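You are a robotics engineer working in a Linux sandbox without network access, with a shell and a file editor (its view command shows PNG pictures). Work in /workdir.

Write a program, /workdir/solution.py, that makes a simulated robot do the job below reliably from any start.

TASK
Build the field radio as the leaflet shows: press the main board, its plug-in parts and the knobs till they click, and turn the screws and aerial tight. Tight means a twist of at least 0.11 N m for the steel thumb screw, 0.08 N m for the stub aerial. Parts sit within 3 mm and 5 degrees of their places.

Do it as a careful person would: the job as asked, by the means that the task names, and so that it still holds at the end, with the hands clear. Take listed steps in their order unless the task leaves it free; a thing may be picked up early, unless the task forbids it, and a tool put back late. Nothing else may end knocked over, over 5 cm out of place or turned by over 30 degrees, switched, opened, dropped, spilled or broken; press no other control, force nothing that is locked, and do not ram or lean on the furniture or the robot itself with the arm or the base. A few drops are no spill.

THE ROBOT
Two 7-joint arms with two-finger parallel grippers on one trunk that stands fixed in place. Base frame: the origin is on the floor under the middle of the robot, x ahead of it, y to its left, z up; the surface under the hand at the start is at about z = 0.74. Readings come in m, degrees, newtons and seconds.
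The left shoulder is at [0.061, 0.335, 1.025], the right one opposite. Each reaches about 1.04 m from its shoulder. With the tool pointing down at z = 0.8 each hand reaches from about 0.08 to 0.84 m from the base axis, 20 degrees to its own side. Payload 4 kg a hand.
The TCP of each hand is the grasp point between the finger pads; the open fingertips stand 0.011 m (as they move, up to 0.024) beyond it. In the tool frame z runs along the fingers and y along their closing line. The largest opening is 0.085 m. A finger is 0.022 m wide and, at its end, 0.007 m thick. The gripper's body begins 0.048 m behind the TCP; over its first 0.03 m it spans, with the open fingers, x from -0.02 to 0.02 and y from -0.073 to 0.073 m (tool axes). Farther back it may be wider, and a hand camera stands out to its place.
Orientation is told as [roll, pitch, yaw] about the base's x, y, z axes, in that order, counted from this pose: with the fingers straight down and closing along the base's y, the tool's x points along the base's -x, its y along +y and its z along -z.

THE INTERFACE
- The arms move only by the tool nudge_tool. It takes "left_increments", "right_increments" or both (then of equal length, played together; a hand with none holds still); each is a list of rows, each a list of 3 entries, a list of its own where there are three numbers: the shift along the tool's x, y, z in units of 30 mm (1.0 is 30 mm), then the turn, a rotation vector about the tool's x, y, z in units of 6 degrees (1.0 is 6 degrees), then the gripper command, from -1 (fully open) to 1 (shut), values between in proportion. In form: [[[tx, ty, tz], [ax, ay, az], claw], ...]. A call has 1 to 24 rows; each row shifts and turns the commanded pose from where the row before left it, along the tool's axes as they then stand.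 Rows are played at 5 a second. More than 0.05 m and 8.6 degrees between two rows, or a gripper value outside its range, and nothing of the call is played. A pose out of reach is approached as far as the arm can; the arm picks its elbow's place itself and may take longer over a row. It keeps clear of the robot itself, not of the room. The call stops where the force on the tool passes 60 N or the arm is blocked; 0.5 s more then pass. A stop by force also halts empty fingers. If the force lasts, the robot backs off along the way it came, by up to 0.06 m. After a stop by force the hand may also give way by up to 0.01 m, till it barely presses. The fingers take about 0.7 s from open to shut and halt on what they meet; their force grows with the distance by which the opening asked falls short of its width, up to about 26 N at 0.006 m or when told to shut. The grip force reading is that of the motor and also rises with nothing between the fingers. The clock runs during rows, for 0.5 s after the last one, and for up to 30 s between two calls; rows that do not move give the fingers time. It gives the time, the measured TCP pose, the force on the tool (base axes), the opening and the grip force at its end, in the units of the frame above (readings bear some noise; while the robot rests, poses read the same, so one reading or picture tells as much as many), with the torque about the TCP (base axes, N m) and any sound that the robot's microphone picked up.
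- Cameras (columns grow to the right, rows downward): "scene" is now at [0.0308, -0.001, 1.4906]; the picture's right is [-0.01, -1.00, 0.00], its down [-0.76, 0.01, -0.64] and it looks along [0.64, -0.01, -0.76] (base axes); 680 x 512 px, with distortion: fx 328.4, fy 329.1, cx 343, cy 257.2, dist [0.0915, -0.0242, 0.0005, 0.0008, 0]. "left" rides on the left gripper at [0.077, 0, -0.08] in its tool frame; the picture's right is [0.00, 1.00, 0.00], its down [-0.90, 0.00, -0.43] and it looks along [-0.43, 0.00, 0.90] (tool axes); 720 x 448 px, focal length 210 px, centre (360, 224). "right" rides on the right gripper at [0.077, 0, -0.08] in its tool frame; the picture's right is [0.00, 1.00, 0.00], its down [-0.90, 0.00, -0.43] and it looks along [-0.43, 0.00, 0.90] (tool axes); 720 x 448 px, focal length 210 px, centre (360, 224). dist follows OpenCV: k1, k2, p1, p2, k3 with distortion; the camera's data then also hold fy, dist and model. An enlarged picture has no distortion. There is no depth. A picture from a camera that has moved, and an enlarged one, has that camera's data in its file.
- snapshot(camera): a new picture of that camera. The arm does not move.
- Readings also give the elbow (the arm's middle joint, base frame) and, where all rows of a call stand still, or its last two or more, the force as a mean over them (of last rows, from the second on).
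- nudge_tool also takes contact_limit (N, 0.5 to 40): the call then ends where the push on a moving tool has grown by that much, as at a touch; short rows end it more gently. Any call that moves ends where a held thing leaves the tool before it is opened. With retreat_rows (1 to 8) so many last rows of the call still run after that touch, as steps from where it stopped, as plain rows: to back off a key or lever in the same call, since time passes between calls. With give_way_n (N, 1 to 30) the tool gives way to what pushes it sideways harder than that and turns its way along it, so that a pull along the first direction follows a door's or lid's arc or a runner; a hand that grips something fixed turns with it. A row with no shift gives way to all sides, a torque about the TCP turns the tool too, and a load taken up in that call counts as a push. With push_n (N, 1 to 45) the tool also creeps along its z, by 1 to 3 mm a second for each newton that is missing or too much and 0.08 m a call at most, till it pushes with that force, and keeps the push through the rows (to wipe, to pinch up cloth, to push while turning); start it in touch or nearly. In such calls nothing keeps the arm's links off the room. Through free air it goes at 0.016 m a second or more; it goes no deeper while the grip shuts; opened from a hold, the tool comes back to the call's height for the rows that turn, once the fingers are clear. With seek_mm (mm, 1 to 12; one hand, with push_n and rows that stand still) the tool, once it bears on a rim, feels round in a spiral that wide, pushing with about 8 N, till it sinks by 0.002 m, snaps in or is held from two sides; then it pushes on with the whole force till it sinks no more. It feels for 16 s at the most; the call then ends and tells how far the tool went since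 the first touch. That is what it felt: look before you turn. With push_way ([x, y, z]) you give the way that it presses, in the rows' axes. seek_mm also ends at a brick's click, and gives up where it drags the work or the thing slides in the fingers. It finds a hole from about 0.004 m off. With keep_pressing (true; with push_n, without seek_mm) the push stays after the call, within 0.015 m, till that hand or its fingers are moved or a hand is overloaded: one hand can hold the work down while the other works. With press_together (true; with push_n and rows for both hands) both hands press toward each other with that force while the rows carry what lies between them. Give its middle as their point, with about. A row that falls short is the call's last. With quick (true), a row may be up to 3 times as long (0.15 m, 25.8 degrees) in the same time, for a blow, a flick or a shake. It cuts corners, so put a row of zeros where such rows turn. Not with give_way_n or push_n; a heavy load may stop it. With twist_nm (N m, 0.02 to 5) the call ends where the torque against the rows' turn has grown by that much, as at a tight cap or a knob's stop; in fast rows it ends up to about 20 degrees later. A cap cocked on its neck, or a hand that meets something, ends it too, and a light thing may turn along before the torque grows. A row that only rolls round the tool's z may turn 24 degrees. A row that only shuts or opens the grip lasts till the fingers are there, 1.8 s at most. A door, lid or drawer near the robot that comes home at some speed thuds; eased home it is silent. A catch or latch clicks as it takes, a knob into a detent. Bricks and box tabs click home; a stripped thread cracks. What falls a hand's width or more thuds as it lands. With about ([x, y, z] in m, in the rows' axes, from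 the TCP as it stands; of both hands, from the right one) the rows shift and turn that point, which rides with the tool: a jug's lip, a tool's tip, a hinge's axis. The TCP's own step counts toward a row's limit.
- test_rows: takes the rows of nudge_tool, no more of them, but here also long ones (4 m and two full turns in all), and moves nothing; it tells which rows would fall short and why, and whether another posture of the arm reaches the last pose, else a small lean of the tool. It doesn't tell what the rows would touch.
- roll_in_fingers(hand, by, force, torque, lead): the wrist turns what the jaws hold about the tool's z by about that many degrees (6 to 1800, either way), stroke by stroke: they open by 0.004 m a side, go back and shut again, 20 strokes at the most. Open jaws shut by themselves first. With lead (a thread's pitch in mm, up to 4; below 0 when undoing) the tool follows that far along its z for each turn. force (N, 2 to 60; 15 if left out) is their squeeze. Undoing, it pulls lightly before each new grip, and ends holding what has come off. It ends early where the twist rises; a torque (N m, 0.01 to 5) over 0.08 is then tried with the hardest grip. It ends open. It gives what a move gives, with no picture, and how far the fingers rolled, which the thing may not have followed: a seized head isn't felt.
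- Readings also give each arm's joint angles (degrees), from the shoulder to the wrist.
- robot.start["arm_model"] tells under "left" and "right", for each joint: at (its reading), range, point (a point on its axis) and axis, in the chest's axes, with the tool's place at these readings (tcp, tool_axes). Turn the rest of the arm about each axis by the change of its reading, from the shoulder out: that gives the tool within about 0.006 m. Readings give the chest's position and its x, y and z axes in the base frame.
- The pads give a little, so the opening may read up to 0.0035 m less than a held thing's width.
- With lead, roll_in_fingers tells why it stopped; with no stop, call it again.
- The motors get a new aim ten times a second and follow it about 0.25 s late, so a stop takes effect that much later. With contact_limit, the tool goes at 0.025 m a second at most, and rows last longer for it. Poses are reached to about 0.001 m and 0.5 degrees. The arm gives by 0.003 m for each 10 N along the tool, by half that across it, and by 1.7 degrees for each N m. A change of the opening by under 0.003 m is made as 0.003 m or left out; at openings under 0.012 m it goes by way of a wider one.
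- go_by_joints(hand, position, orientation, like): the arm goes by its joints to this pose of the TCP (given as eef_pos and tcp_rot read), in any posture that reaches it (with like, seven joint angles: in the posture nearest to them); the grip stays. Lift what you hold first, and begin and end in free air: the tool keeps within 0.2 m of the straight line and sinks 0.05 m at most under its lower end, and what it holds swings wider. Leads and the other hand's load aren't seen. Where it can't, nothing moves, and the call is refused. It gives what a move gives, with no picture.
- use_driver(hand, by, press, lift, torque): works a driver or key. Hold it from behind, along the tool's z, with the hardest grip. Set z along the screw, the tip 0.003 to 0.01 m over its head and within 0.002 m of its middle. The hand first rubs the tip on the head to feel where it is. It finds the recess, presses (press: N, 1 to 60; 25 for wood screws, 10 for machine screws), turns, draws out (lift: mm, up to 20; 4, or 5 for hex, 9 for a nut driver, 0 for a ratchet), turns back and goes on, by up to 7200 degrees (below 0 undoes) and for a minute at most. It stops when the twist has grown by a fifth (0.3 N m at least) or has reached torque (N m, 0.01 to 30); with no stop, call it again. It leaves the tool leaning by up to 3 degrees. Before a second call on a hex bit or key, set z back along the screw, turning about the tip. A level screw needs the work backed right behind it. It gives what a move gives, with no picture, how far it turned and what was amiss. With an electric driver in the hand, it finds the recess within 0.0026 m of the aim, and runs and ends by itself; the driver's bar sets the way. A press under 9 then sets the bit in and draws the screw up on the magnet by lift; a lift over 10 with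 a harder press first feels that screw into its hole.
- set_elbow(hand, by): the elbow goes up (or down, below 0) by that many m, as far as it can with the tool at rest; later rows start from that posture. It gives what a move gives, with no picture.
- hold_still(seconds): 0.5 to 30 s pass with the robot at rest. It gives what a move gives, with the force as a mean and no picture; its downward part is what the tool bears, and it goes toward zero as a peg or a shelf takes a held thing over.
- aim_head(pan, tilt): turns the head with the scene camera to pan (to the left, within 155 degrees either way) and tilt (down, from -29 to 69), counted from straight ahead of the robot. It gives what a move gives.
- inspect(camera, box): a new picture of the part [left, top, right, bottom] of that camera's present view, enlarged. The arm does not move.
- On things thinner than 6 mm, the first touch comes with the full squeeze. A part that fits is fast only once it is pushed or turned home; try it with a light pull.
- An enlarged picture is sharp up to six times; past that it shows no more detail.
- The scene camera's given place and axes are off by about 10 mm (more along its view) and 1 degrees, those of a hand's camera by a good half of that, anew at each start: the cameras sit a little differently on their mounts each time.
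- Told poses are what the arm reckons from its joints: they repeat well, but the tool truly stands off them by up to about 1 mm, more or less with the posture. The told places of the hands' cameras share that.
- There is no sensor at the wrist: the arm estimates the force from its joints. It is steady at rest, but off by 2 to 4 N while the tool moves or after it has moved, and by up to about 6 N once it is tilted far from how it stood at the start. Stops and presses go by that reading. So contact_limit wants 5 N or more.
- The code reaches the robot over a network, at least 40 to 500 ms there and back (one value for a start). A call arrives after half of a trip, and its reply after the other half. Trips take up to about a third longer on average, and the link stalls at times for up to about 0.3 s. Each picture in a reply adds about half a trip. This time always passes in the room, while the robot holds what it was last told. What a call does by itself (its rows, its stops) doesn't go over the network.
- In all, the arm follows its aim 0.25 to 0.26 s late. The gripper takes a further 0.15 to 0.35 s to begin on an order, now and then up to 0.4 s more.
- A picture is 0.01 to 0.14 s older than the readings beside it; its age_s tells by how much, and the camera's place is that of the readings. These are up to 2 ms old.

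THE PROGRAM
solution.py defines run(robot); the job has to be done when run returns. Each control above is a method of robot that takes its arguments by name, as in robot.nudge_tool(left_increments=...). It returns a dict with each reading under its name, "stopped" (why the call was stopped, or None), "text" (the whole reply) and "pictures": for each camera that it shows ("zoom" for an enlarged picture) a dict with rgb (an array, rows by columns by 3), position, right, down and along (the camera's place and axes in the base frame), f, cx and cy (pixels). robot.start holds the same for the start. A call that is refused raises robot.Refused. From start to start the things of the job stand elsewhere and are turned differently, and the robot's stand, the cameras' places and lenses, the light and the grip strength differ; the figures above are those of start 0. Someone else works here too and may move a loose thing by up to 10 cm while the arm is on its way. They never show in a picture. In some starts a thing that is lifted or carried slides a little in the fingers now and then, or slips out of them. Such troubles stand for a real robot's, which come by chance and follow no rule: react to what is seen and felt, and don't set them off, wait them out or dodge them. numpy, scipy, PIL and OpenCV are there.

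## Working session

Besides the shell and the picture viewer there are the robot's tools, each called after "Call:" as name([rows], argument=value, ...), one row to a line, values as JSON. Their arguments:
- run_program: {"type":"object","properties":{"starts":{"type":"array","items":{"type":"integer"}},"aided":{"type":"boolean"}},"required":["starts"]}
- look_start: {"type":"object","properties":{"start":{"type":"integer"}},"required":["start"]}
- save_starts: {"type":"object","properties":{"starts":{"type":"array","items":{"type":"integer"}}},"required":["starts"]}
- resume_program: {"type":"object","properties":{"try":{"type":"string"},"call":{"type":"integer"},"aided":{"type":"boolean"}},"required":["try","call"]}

Start 0 reads:
time: 0.0
left_eef_pos: [0.4443, 0.1181, 1.0733]
left_tcp_rot: [0.0, 0.1, 0.0]
left_contact_force: [0.0, 0.0, 0.0]
left_wrist_torque: [0.0, 0.0, 0.0]
left_gripper_width: 0.0852
left_grasp_force: 0.0
left_joint angles: [13.2, 19.3, -22.4, 79.6, 7.3, 82.6, 144.6]
left_elbow: [0.1951, 0.3041, 1.423]
right_eef_pos: [0.4649, -0.2815, 1.0234]
right_tcp_rot: [0.0, 0.0, -0.1]
right_contact_force: [0.0, 0.0, 0.0]
right_wrist_torque: [0.0, 0.0, 0.0]
right_gripper_width: 0.0852
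right_grasp_force: 0.1
right_joint angles: [-41.0, 38.8, -84.0, 91.6, 38.8, 84.9, 134.6]
right_elbow: [0.2479, -0.5079, 1.3571]
chest position: [-0.0, -0.0, 1.0249]
chest axes: [[1.0, -0.0004, 0.0], [0.0004, 1.0, 0.0], [0.0, 0.0, 1.0]]
head pan, tilt: [-0.6, 49.9]
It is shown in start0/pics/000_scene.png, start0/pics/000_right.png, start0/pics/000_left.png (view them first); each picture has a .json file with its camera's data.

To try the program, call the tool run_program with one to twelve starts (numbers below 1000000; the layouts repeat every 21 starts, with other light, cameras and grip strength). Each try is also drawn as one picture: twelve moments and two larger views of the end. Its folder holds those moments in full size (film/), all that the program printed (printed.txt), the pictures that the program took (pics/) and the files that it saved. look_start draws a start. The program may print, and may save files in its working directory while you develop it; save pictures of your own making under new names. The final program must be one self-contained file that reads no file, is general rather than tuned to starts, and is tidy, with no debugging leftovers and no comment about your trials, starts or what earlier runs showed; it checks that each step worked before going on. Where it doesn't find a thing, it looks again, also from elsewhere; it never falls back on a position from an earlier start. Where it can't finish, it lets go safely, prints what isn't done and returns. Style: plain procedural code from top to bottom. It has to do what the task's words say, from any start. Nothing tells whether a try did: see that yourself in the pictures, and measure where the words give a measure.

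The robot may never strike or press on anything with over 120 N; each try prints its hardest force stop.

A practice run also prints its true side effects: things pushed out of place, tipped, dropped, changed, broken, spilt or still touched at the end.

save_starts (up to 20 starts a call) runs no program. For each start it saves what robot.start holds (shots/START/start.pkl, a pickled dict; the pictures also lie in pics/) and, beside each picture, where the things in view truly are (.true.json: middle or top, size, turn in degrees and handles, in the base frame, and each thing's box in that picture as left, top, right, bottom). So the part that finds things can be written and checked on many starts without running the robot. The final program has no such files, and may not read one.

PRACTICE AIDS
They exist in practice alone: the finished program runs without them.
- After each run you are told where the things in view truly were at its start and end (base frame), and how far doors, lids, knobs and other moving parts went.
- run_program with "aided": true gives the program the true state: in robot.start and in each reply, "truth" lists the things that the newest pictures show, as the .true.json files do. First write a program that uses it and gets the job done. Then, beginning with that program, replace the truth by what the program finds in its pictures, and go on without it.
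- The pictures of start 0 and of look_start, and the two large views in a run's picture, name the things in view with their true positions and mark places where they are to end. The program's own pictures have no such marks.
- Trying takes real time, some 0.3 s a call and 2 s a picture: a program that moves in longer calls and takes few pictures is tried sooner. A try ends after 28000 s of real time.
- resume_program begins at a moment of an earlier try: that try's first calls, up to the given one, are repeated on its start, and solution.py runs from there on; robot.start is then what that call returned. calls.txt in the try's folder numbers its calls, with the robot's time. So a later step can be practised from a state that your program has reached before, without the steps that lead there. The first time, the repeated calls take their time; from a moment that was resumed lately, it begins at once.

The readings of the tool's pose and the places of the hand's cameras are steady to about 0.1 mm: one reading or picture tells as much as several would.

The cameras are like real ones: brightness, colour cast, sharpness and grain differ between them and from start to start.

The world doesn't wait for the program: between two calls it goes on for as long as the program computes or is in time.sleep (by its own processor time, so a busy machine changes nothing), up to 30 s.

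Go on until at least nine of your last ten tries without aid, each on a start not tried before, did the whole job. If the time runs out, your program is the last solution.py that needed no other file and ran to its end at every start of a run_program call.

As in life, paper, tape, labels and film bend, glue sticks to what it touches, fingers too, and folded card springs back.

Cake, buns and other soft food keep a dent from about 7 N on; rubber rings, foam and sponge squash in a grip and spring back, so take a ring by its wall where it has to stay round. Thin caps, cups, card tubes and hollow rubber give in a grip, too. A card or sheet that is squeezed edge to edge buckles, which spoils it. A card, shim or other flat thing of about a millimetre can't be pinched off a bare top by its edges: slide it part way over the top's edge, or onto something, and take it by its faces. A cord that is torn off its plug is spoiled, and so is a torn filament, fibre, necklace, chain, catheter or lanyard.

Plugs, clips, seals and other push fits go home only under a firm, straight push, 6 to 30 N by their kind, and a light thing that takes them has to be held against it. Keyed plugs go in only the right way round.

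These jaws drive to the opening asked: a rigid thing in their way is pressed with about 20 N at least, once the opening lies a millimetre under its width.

```bash
cd /workdir; ls -laR . | head -50; for f in start0/pics/*.json; do echo $f; cat $f; echo; done; nproc; free -g; python3 -V
```

```text
.:
total 16
drwxr-xr-x  4 agent agent 4096 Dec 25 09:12 .
drwxr-xr-x 22 root  root  4096 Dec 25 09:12 ..
drwxr-xr-x  2 agent agent 4096 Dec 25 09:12 pics
drwxr-xr-x  3 agent agent 4096 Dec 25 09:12 start0

./pics:
total 8
drwxr-xr-x 2 agent agent 4096 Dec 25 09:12 .
drwxr-xr-x 4 agent agent 4096 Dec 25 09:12 ..

./start0:
total 12
drwxr-xr-x 3 agent agent 4096 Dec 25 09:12 .
drwxr-xr-x 4 agent agent 4096 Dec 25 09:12 ..
drwxr-xr-x 2 agent agent 4096 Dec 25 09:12 pics

./start0/pics:
total 1248
drwxr-xr-x 2 agent agent   4096 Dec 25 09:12 .
drwxr-xr-x 3 agent agent   4096 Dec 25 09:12 ..
-rw-r--r-- 1 agent agent    191 Jan  1  1970 000_left.json
-rw-r--r-- 1 agent agent 380411 Jan  1  1970 000_left.png
-rw-r--r-- 1 agent agent    194 Jan  1  1970 000_right.json
-rw-r--r-- 1 agent agent 437416 Jan  1  1970 000_right.png
-rw-r--r-- 1 agent agent    277 Jan  1  1970 000_scene.json
-rw-r--r-- 1 agent agent 436077 Jan  1  1970 000_scene.png
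start0/pics/000_left.json
{"position": [0.3676, 0.119, 1.1534], "right": [0.0001, 1.0, 0.001], "down": [0.9033, -0.0006, 0.429], "along": [0.429, 0.0009, -0.9033], "f": 210.0, "cx": 360.0, "cy": 224.0, "age_s": 0.056}
start0/pics/000_right.json
{"position": [0.387, -0.2826, 1.1037], "right": [0.0007, 1.0, 0.0016], "down": [0.9025, -0.0013, 0.4307], "along": [0.4307, 0.001, -0.9025], "f": 210.0, "cx": 360.0, "cy": 224.0, "age_s": 0.023}
start0/pics/000_scene.json
{"position": [0.0308, -0.001, 1.4906], "right": [-0.0117, -0.9999, 0.0], "down": [-0.7646, 0.0089, -0.6444], "along": [0.6444, -0.0075, -0.7647], "f": 328.4, "cx": 343.0, "cy": 257.2, "fy": 329.1, "dist": [0.0915, -0.0242, 0.0005, 0.0008, 0], "model": "radial", "age_s": 0.035}
2
               total        used        free      shared  buff/cache   available
Mem:               3           0           3           0           0           3
Swap:              0           0           0
Python 3.13.15
```

View /workdir/start0/pics/000_scene.png

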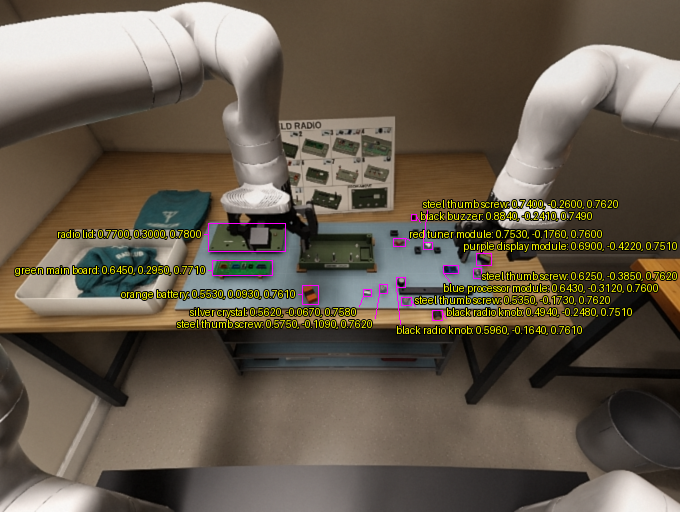

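View /workdir/start0/pics/000_right.png

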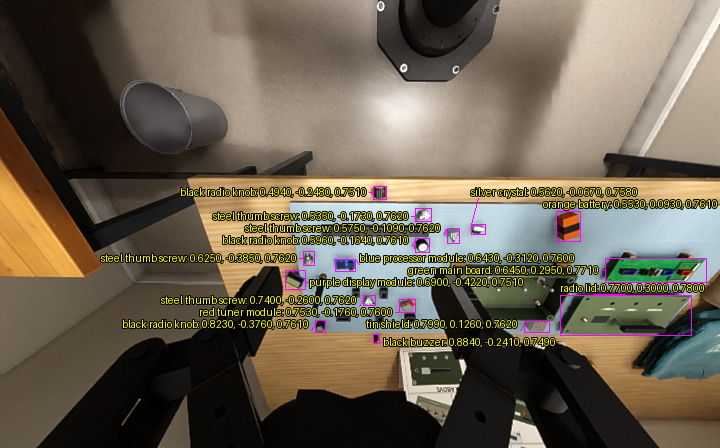

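View /workdir/start0/pics/000_left.png

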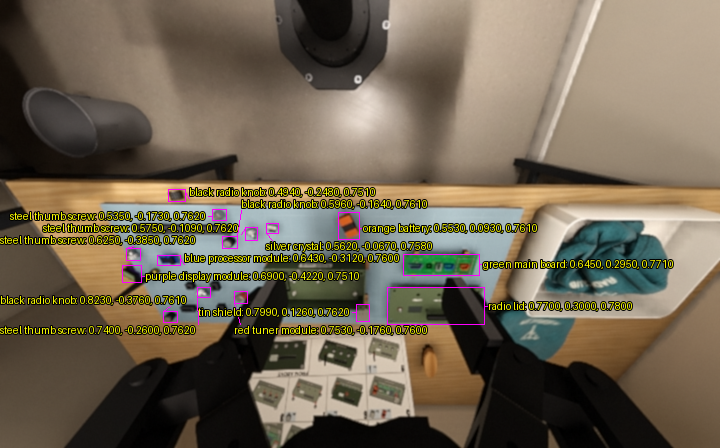

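Call:
save_starts(starts=[0,1,2,3,4,5,6,7,8,9,10,11,12,13,14,15,16,17,18,19])

```text
shots/0: start.pkl, pics/000_scene.true.json, pics/000_right.true.json, pics/000_left.true.json
shots/1: start.pkl, pics/000_scene.true.json, pics/000_right.true.json, pics/000_left.true.json
shots/2: start.pkl, pics/000_scene.true.json, pics/000_right.true.json, pics/000_left.true.json
shots/3: start.pkl, pics/000_scene.true.json, pics/000_right.true.json, pics/000_left.true.json
shots/4: start.pkl, pics/000_scene.true.json, pics/000_right.true.json, pics/000_left.true.json
shots/5: start.pkl, pics/000_scene.true.json, pics/000_right.true.json, pics/000_left.true.json
shots/6: start.pkl, pics/000_scene.true.json, pics/000_right.true.json, pics/000_left.true.json
shots/7: start.pkl, pics/000_scene.true.json, pics/000_right.true.json, pics/000_left.true.json
shots/8: start.pkl, pics/000_scene.true.json, pics/000_right.true.json, pics/000_left.true.json
shots/9: start.pkl, pics/000_scene.true.json, pics/000_right.true.json, pics/000_left.true.json
shots/10: start.pkl, pics/000_scene.true.json, pics/000_right.true.json, pics/000_left.true.json
shots/11: start.pkl, pics/000_scene.true.json, pics/000_right.true.json, pics/000_left.true.json
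shots/12: start.pkl, pics/000_scene.true.json, pics/000_right.true.json, pics/000_left.true.json
shots/13: start.pkl, pics/000_scene.true.json, pics/000_right.true.json, pics/000_left.true.json
shots/14: start.pkl, pics/000_scene.true.json, pics/000_right.true.json, pics/000_left.true.json
shots/15: start.pkl, pics/000_scene.true.json, pics/000_right.true.json, pics/000_left.true.json
shots/16: start.pkl, pics/000_scene.true.json, pics/000_right.true.json, pics/000_left.true.json
shots/17: start.pkl, pics/000_scene.true.json, pics/000_right.true.json, pics/000_left.true.json
shots/18: start.pkl, pics/000_scene.true.json, pics/000_right.true.json, pics/000_left.true.json
shots/19: start.pkl, pics/000_scene.true.json, pics/000_right.true.json, pics/000_left.true.json
```

Call:
look_start(start=1)

```text
time: 0.0
left_eef_pos: [0.4322, 0.1579, 1.0863]
left_tcp_rot: [0.0, 0.0, -0.1]
left_contact_force: [0.0, 0.0, 0.0]
left_wrist_torque: [0.0, 0.0, 0.0]
left_gripper_width: 0.0852
left_grasp_force: 0.1
left_joint angles: [-15.7, 23.0, -60.6, 82.2, 20.0, 86.2, 135.8]
left_elbow: [0.211, 0.3811, 1.4139]
right_eef_pos: [0.4966, -0.221, 0.996]
right_tcp_rot: [0.0, 0.0, -0.2]
right_contact_force: [0.0, 0.0, 0.0]
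right_wrist_torque: [0.0, 0.0, 0.0]
right_gripper_width: 0.0852
right_grasp_force: 0.2
right_joint angles: [-22.1, 33.5, -59.5, 87.4, 29.3, 76.0, 139.5]
right_elbow: [0.2671, -0.424, 1.379]
chest position: [0.0001, 0.0003, 1.0247]
chest axes: [[1.0, -0.0004, 0.0], [0.0004, 1.0, 0.0], [0.0, 0.0, 1.0]]
head pan, tilt: [-2.9, 50.0]
pictures: runs/002_start1/pics/000_scene.png, runs/002_start1/pics/000_right.png, runs/002_start1/pics/000_left.png
```

```bash
cd /workdir; ls shots/0 shots/0/pics; for c in scene right left; do cat shots/0/pics/000_$c.true.json; echo; done; python3 -c "
import pickle
d=pickle.load(open('shots/0/start.pkl','rb'))
for k,v in d.items():
    if k=='pictures':
        for c,p in v.items(): print(c,{a:(b if a!='rgb' else b.shape) for a,b in p.items()})
    else: print(k,':',v)
"
```

```text
shots/0:
pics
start.pkl

shots/0/pics:
000_left.json
000_left.png
000_left.true.json
000_right.json
000_right.png
000_right.true.json
000_scene.json
000_scene.png
000_scene.true.json
{"time_s": 0.0, "things": [{"name": "orange battery", "centre": [0.553, 0.093, 0.761], "size": [0.026, 0.048, 0.018], "yaw": 115.0, "tilt": 0, "foot_top_z": [0.752, 0.77], "box": [302, 285, 318, 304]}, {"name": "radio lid", "centre": [0.77, 0.3, 0.78], "size": [0.22, 0.12, 0.037], "yaw": -90.0, "tilt": 0, "foot_top_z": [0.762, 0.799], "box": [208, 223, 285, 251]}, {"name": "green main board", "centre": [0.645, 0.295, 0.771], "size": [0.16, 0.056, 0.01], "yaw": -90.0, "tilt": 0, "foot_top_z": [0.766, 0.776], "box": [212, 260, 272, 275]}, {"name": "red tuner module", "centre": [0.753, -0.176, 0.76], "size": [0.021, 0.03, 0.016], "yaw": 37.0, "tilt": 0, "foot_top_z": [0.752, 0.768], "box": [393, 238, 405, 246]}, {"name": "blue processor module", "centre": [0.643, -0.312, 0.76], "size":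 [0.024, 0.04, 0.017], "yaw": -177.0, "tilt": 0, "foot_top_z": [0.752, 0.769], "box": [443, 265, 458, 273]}, {"name": "purple display module", "centre": [0.69, -0.422, 0.751], "size": [0.038, 0.028, 0.018], "yaw": 66.0, "tilt": 13, "foot_top_z": [0.737, 0.765], "box": [476, 253, 491, 265]}, {"name": "silver crystal", "centre": [0.562, -0.067, 0.758], "size": [0.013, 0.021, 0.016], "yaw": -8.0, "tilt": 90, "foot_top_z": [0.752, 0.765], "box": [363, 289, 371, 296]}, {"name": "black buzzer", "centre": [0.884, -0.241, 0.749], "size": [0.015, 0.015, 0.018], "yaw": 165.0, "tilt": 180, "foot_top_z": [0.74, 0.758], "box": [411, 214, 416, 220]}, {"name": "tin shield", "centre": [0.799, 0.126, 0.762], "size": [0.03, 0.04, 0.021], "yaw": 93.0, "tilt": 0, "foot_top_z": [0.752, 0.773]}, {"name": "steel thumb screw", "centre": [0.575, -0.109, 0.762], "size": [0.02, 0.02, 0.025], "yaw": 102.0, "tilt": 90, "foot_top_z": [0.749, 0.775], "box": [379, 284, 387, 293]}, {"name": "steel thumb screw", "centre": [0.535, -0.173, 0.762], "size": [0.02, 0.02, 0.025], "yaw": 35.0, "tilt": 90, "foot_top_z": [0.751, 0.773], "box": [401, 297, 411, 305]}, {"name": "steel thumb screw", "centre": [0.625, -0.385, 0.762], "size": [0.02, 0.02, 0.025], "yaw": 94.0, "tilt": 90, "foot_top_z": [0.752, 0.772], "box": [473, 268, 481, 278]}, {"name": "steel thumb screw", "centre": [0.74, -0.26, 0.762], "size": [0.02, 0.02, 0.025], "yaw": -33.0, "tilt": 90, "foot_top_z": [0.749, 0.775], "box": [423, 242, 432, 249]}, {"name": "black radio knob", "centre": [0.596, -0.164, 0.761], "size": [0.022, 0.022, 0.017], "yaw": 151.0, "tilt": 0, "foot_top_z": [0.752, 0.769], "box": [396, 277, 405, 287]}, {"name": "black radio knob", "centre": [0.494, -0.248, 0.751], "size": [0.022, 0.022, 0.017], "yaw": -87.0, "tilt": 90, "foot_top_z":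 [0.737, 0.765], "box": [432, 310, 442, 320]}, {"name": "black radio knob", "centre": [0.823, -0.376, 0.761], "size": [0.022, 0.022, 0.017], "yaw": -144.0, "tilt": 0, "foot_top_z": [0.752, 0.769]}]}
{"time_s": 0.0, "things": [{"name": "orange battery", "centre": [0.553, 0.093, 0.761], "size": [0.026, 0.048, 0.018], "yaw": 115.0, "tilt": 0, "foot_top_z": [0.752, 0.77], "box": [556, 211, 580, 241]}, {"name": "radio lid", "centre": [0.77, 0.3, 0.78], "size": [0.22, 0.12, 0.037], "yaw": -90.0, "tilt": 0, "foot_top_z": [0.762, 0.799], "box": [560, 295, 691, 335]}, {"name": "green main board", "centre": [0.645, 0.295, 0.771], "size": [0.16, 0.056, 0.01], "yaw": -90.0, "tilt": 0, "foot_top_z": [0.766, 0.776], "box": [605, 258, 706, 282]}, {"name": "red tuner module", "centre": [0.753, -0.176, 0.76], "size": [0.021, 0.03, 0.016], "yaw": 37.0, "tilt": 0, "foot_top_z": [0.752, 0.768], "box": [399, 299, 415, 312]}, {"name": "blue processor module", "centre": [0.643, -0.312, 0.76], "size": [0.024, 0.04, 0.017], "yaw": -177.0, "tilt": 0, "foot_top_z": [0.752, 0.769], "box": [335, 259, 355, 271]}, {"name": "purple display module", "centre": [0.69, -0.422, 0.751], "size": [0.038, 0.028, 0.018], "yaw": 66.0, "tilt": 13, "foot_top_z": [0.737, 0.765], "box": [285, 270, 305, 289]}, {"name": "silver crystal", "centre": [0.562, -0.067, 0.758], "size": [0.013, 0.021, 0.016], "yaw": -8.0, "tilt": 90, "foot_top_z": [0.752, 0.765], "box": [471, 224, 485, 234]}, {"name": "black buzzer", "centre": [0.884, -0.241, 0.749], "size": [0.015, 0.015, 0.018], "yaw": 165.0, "tilt": 180, "foot_top_z": [0.74, 0.758], "box": [373, 334, 379, 343]}, {"name": "tin shield", "centre": [0.799, 0.126, 0.762], "size": [0.03, 0.04, 0.021], "yaw": 93.0, "tilt": 0, "foot_top_z": [0.752, 0.773], "box": [524, 321, 549, 332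]}, {"name": "steel thumb screw", "centre": [0.575, -0.109, 0.762], "size": [0.02, 0.02, 0.025], "yaw": 102.0, "tilt": 90, "foot_top_z": [0.749, 0.775], "box": [447, 228, 459, 243]}, {"name": "steel thumb screw", "centre": [0.535, -0.173, 0.762], "size": [0.02, 0.02, 0.025], "yaw": 35.0, "tilt": 90, "foot_top_z": [0.751, 0.773], "box": [415, 208, 431, 221]}, {"name": "steel thumb screw", "centre": [0.625, -0.385, 0.762], "size": [0.02, 0.02, 0.025], "yaw": 94.0, "tilt": 90, "foot_top_z": [0.752, 0.772], "box": [303, 251, 314, 265]}, {"name": "steel thumb screw", "centre": [0.74, -0.26, 0.762], "size": [0.02, 0.02, 0.025], "yaw": -33.0, "tilt": 90, "foot_top_z": [0.749, 0.775], "box": [363, 295, 375, 305]}, {"name": "black radio knob", "centre": [0.596, -0.164, 0.761], "size": [0.022, 0.022, 0.017], "yaw": 151.0, "tilt": 0, "foot_top_z": [0.752, 0.769], "box": [415, 238, 429, 252]}, {"name": "black radio knob", "centre": [0.494, -0.248, 0.751], "size": [0.022, 0.022, 0.017], "yaw": -87.0, "tilt": 90, "foot_top_z": [0.737, 0.765], "box": [373, 186, 386, 199]}, {"name": "black radio knob", "centre": [0.823, -0.376, 0.761], "size": [0.022, 0.022, 0.017], "yaw": -144.0, "tilt": 0, "foot_top_z": [0.752, 0.769], "box": [315, 320, 325, 332]}]}
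{"time_s": 0.0, "things": [{"name": "orange battery", "centre": [0.553, 0.093, 0.761], "size": [0.026, 0.048, 0.018], "yaw": 115.0, "tilt": 0, "foot_top_z": [0.752, 0.77], "box": [338, 212, 359, 239]}, {"name": "radio lid", "centre": [0.77, 0.3, 0.78], "size": [0.22, 0.12, 0.037], "yaw": -90.0, "tilt": 0, "foot_top_z": [0.762, 0.799], "box": [387, 287, 484, 324]}, {"name": "green main board", "centre": [0.645, 0.295, 0.771], "size": [0.16, 0.056, 0.01], "yaw": -90.0, "tilt": 0, "foot_top_z": [0.766, 0.776], "box": [403, 254, 479, 275]}, {"name": "red tuner module", "centre": [0.753, -0.176, 0.76], "size": [0.021, 0.03, 0.016], "yaw": 37.0, "tilt": 0, "foot_top_z": [0.752, 0.768], "box": [234, 291, 247, 303]}, {"name": "blue processor module", "centre": [0.643, -0.312, 0.76], "size": [0.024, 0.04, 0.017], "yaw": -177.0, "tilt": 0, "foot_top_z": [0.752, 0.769], "box": [157, 255, 180, 265]}, {"name": "purple display module", "centre": [0.69, -0.422, 0.751], "size": [0.038, 0.028, 0.018], "yaw": 66.0, "tilt": 13, "foot_top_z": [0.737, 0.765], "box": [122, 265, 141, 282]}, {"name": "silver crystal", "centre": [0.562, -0.067, 0.758], "size": [0.013, 0.021, 0.016], "yaw": -8.0, "tilt": 90, "foot_top_z": [0.752, 0.765], "box": [266, 223, 278, 233]}, {"name": "black buzzer", "centre": [0.884, -0.241, 0.749], "size": [0.015, 0.015, 0.018], "yaw": 165.0, "tilt": 180, "foot_top_z": [0.74, 0.758]}, {"name": "tin shield", "centre": [0.799, 0.126, 0.762], "size": [0.03, 0.04, 0.021], "yaw": 93.0, "tilt": 0, "foot_top_z": [0.752, 0.773], "box": [356, 304, 369, 321]}, {"name": "steel thumb screw", "centre": [0.575, -0.109, 0.762], "size": [0.02, 0.02, 0.025], "yaw": 102.0, "tilt": 90, "foot_top_z": [0.749, 0.775], "box": [245, 227, 257, 240]}, {"name": "steel thumb screw", "centre": [0.535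, -0.173, 0.762], "size": [0.02, 0.02, 0.025], "yaw": 35.0, "tilt": 90, "foot_top_z": [0.751, 0.773], "box": [212, 209, 226, 220]}, {"name": "steel thumb screw", "centre": [0.625, -0.385, 0.762], "size": [0.02, 0.02, 0.025], "yaw": 94.0, "tilt": 90, "foot_top_z": [0.752, 0.772], "box": [126, 248, 140, 260]}, {"name": "steel thumb screw", "centre": [0.74, -0.26, 0.762], "size": [0.02, 0.02, 0.025], "yaw": -33.0, "tilt": 90, "foot_top_z": [0.749, 0.775], "box": [197, 287, 210, 297]}, {"name": "black radio knob", "centre": [0.596, -0.164, 0.761], "size": [0.022, 0.022, 0.017], "yaw": 151.0, "tilt": 0, "foot_top_z": [0.752, 0.769], "box": [222, 236, 237, 248]}, {"name": "black radio knob", "centre": [0.494, -0.248, 0.751], "size": [0.022, 0.022, 0.017], "yaw": -87.0, "tilt": 90, "foot_top_z": [0.737, 0.765], "box": [168, 189, 185, 201]}, {"name": "black radio knob", "centre": [0.823, -0.376, 0.761], "size": [0.022, 0.022, 0.017], "yaw": -144.0, "tilt": 0, "foot_top_z": [0.752, 0.769], "box": [163, 311, 177, 322]}]}
stopped : None
text : time: 0.0
left_eef_pos: [0.4443, 0.1181, 1.0733]
left_tcp_rot: [0.0, 0.1, 0.0]
left_contact_force: [0.0, 0.0, 0.0]
left_wrist_torque: [0.0, 0.0, 0.0]
left_gripper_width: 0.0852
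left_grasp_force: 0.0
left_joint angles: [13.2, 19.3, -22.4, 79.6, 7.3, 82.6, 144.6]
left_elbow: [0.1951, 0.3041, 1.423]
right_eef_pos: [0.4649, -0.2815, 1.0234]
right_tcp_rot: [0.0, 0.0, -0.1]
right_contact_force: [0.0, 0.0, 0.0]
right_wrist_torque: [0.0, 0.0, 0.0]
right_gripper_width: 0.0852
right_grasp_force: 0.1
right_joint angles: [-41.0, 38.8, -84.0, 91.6, 38.8, 84.9, 134.6]
right_elbow: [0.2479, -0.5079, 1.3571]
chest position: [-0.0, -0.0, 1.0249]
chest axes: [[1.0, -0.0004, 0.0], [0.0004, 1.0, 0.0], [0.0, 0.0, 1.0]]
head pan, tilt: [-0.6, 49.9]
time : 0.0
left_eef_pos : [0.4443, 0.1181, 1.0733]
left_tcp_rot : [0.0, 0.1, 0.0]
left_contact_force : [0.0, 0.0, 0.0]
left_wrist_torque : [0.0, 0.0, 0.0]
left_gripper_width : 0.0852
left_grasp_force : 0.0
left_joint angles : [13.2, 19.3, -22.4, 79.6, 7.3, 82.6, 144.6]
left_elbow : [0.1951, 0.3041, 1.423]
right_eef_pos : [0.4649, -0.2815, 1.0234]
right_tcp_rot : [0.0, 0.0, -0.1]
right_contact_force : [0.0, 0.0, 0.0]
right_wrist_torque : [0.0, 0.0, 0.0]
right_gripper_width : 0.0852
right_grasp_force : 0.1
right_joint angles : [-41.0, 38.8, -84.0, 91.6, 38.8, 84.9, 134.6]
right_elbow : [0.2479, -0.5079, 1.3571]
chest position : [-0.0, -0.0, 1.0249]
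chest axes : [[1.0, -0.0004, 0.0], [0.0004, 1.0, 0.0], [0.0, 0.0, 1.0]]
head pan, tilt : [-0.6, 49.9]
scene {'position': array([ 3.0800e-02, -1.0000e-03,  1.4906e+00]), 'right': array([-0.0117, -0.9999,  0.    ]), 'down': array([-0.7646,  0.0089, -0.6444]), 'along': array([ 0.6444, -0.0075, -0.7647]), 'f': 328.4, 'cx': 343.0, 'cy': 257.2, 'fy': 329.1, 'dist': array([ 0.0915, -0.0242,  0.0005,  0.0008,  0.    ]), 'model': 'radial', 'age_s': 0.035, 'rgb': (512, 680, 3)}
right {'position': array([ 0.387 , -0.2826,  1.1037]), 'right': array([7.0e-04, 1.0e+00, 1.6e-03]), 'down': array([ 0.9025, -0.0013,  0.4307]), 'along': array([ 0.4307,  0.001 , -0.9025]), 'f': 210.0, 'cx': 360.0, 'cy': 224.0, 'age_s': 0.023, 'rgb': (448, 720, 3)}
left {'position': array([0.3676, 0.119 , 1.1534]), 'right': array([1.e-04, 1.e+00, 1.e-03]), 'down': array([ 9.033e-01, -6.000e-04,  4.290e-01]), 'along': array([ 4.290e-01,  9.000e-04, -9.033e-01]), 'f': 210.0, 'cx': 360.0, 'cy': 224.0, 'age_s': 0.056, 'rgb': (448, 720, 3)}
arm_model : {'left': {'at': [13.2, 19.31, -22.45, 79.57, 7.28, 82.6, 144.56], 'range': [[-175.0, 175.0], [-126.0, 126.0], [-175.0, 175.0], [2.0, 145.0], [-175.0, 175.0], [-117.0, 117.0], [-175.0, 175.0]], 'point': [[0.06, 0.33, -0.1284], [0.0612, 0.3352, 0.0], [0.1304, 0.3256, 0.1985], [0.1946, 0.3045, 0.3979], [0.3593, 0.1794, 0.3717], [0.4448, 0.1183, 0.3579], [0.4445, 0.1182, 0.1904]], 'axis': [[0.0, 0.0, -1.0], [0.2283, 0.9736, 0.0], [0.3219, -0.0755, 0.9438], [0.5619, 0.8176, -0.1262], [0.8077, -0.5751, -0.1298], [0.58, 0.8146, -0.0005], [-0.0011, 0.0001, -1.0]], 'slides': [False, False, False, False, False, False, False], 'tcp': [0.4443, 0.1182, 0.0484], 'tool_axes': [[-1.0, 0.0002, 0.0011], [0.0002, 1.0, 0.0001], [-0.0011, 0.0001, -1.0]]}, 'right': {'at': [-41.03, 38.82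, -83.99, 91.65, 38.76, 84.89, 134.63], 'range': [[-175.0, 175.0], [-126.0, 126.0], [-175.0, 175.0], [2.0, 145.0], [-175.0, 175.0], [-117.0, 117.0], [-175.0, 175.0]], 'point': [[0.06, -0.33, -0.1284], [0.0565, -0.3341, 0.0], [0.1518, -0.4254, 0.1639], [0.248, -0.5083, 0.3318], [0.3907, -0.3569, 0.3174], [0.4648, -0.2818, 0.3081], [0.4648, -0.2815, 0.1406]], 'axis': [[0.0, 0.0, 1.0], [0.6564, 0.7544, 0.0], [-0.473, 0.4115, -0.7791], [-0.5157, 0.5876, 0.6235], [-0.7005, -0.7082, 0.088], [-0.711, 0.7032, -0.0002], [-0.0008, -0.0006, 1.0]], 'slides': [False, False, False, False, False, False, False], 'tcp': [0.4649, -0.2815, -0.0014], 'tool_axes': [[-1.0, 0.0009, -0.0008], [0.0009, 1.0, 0.0006], [0.0008, 0.0006, -1.0]]}}
```

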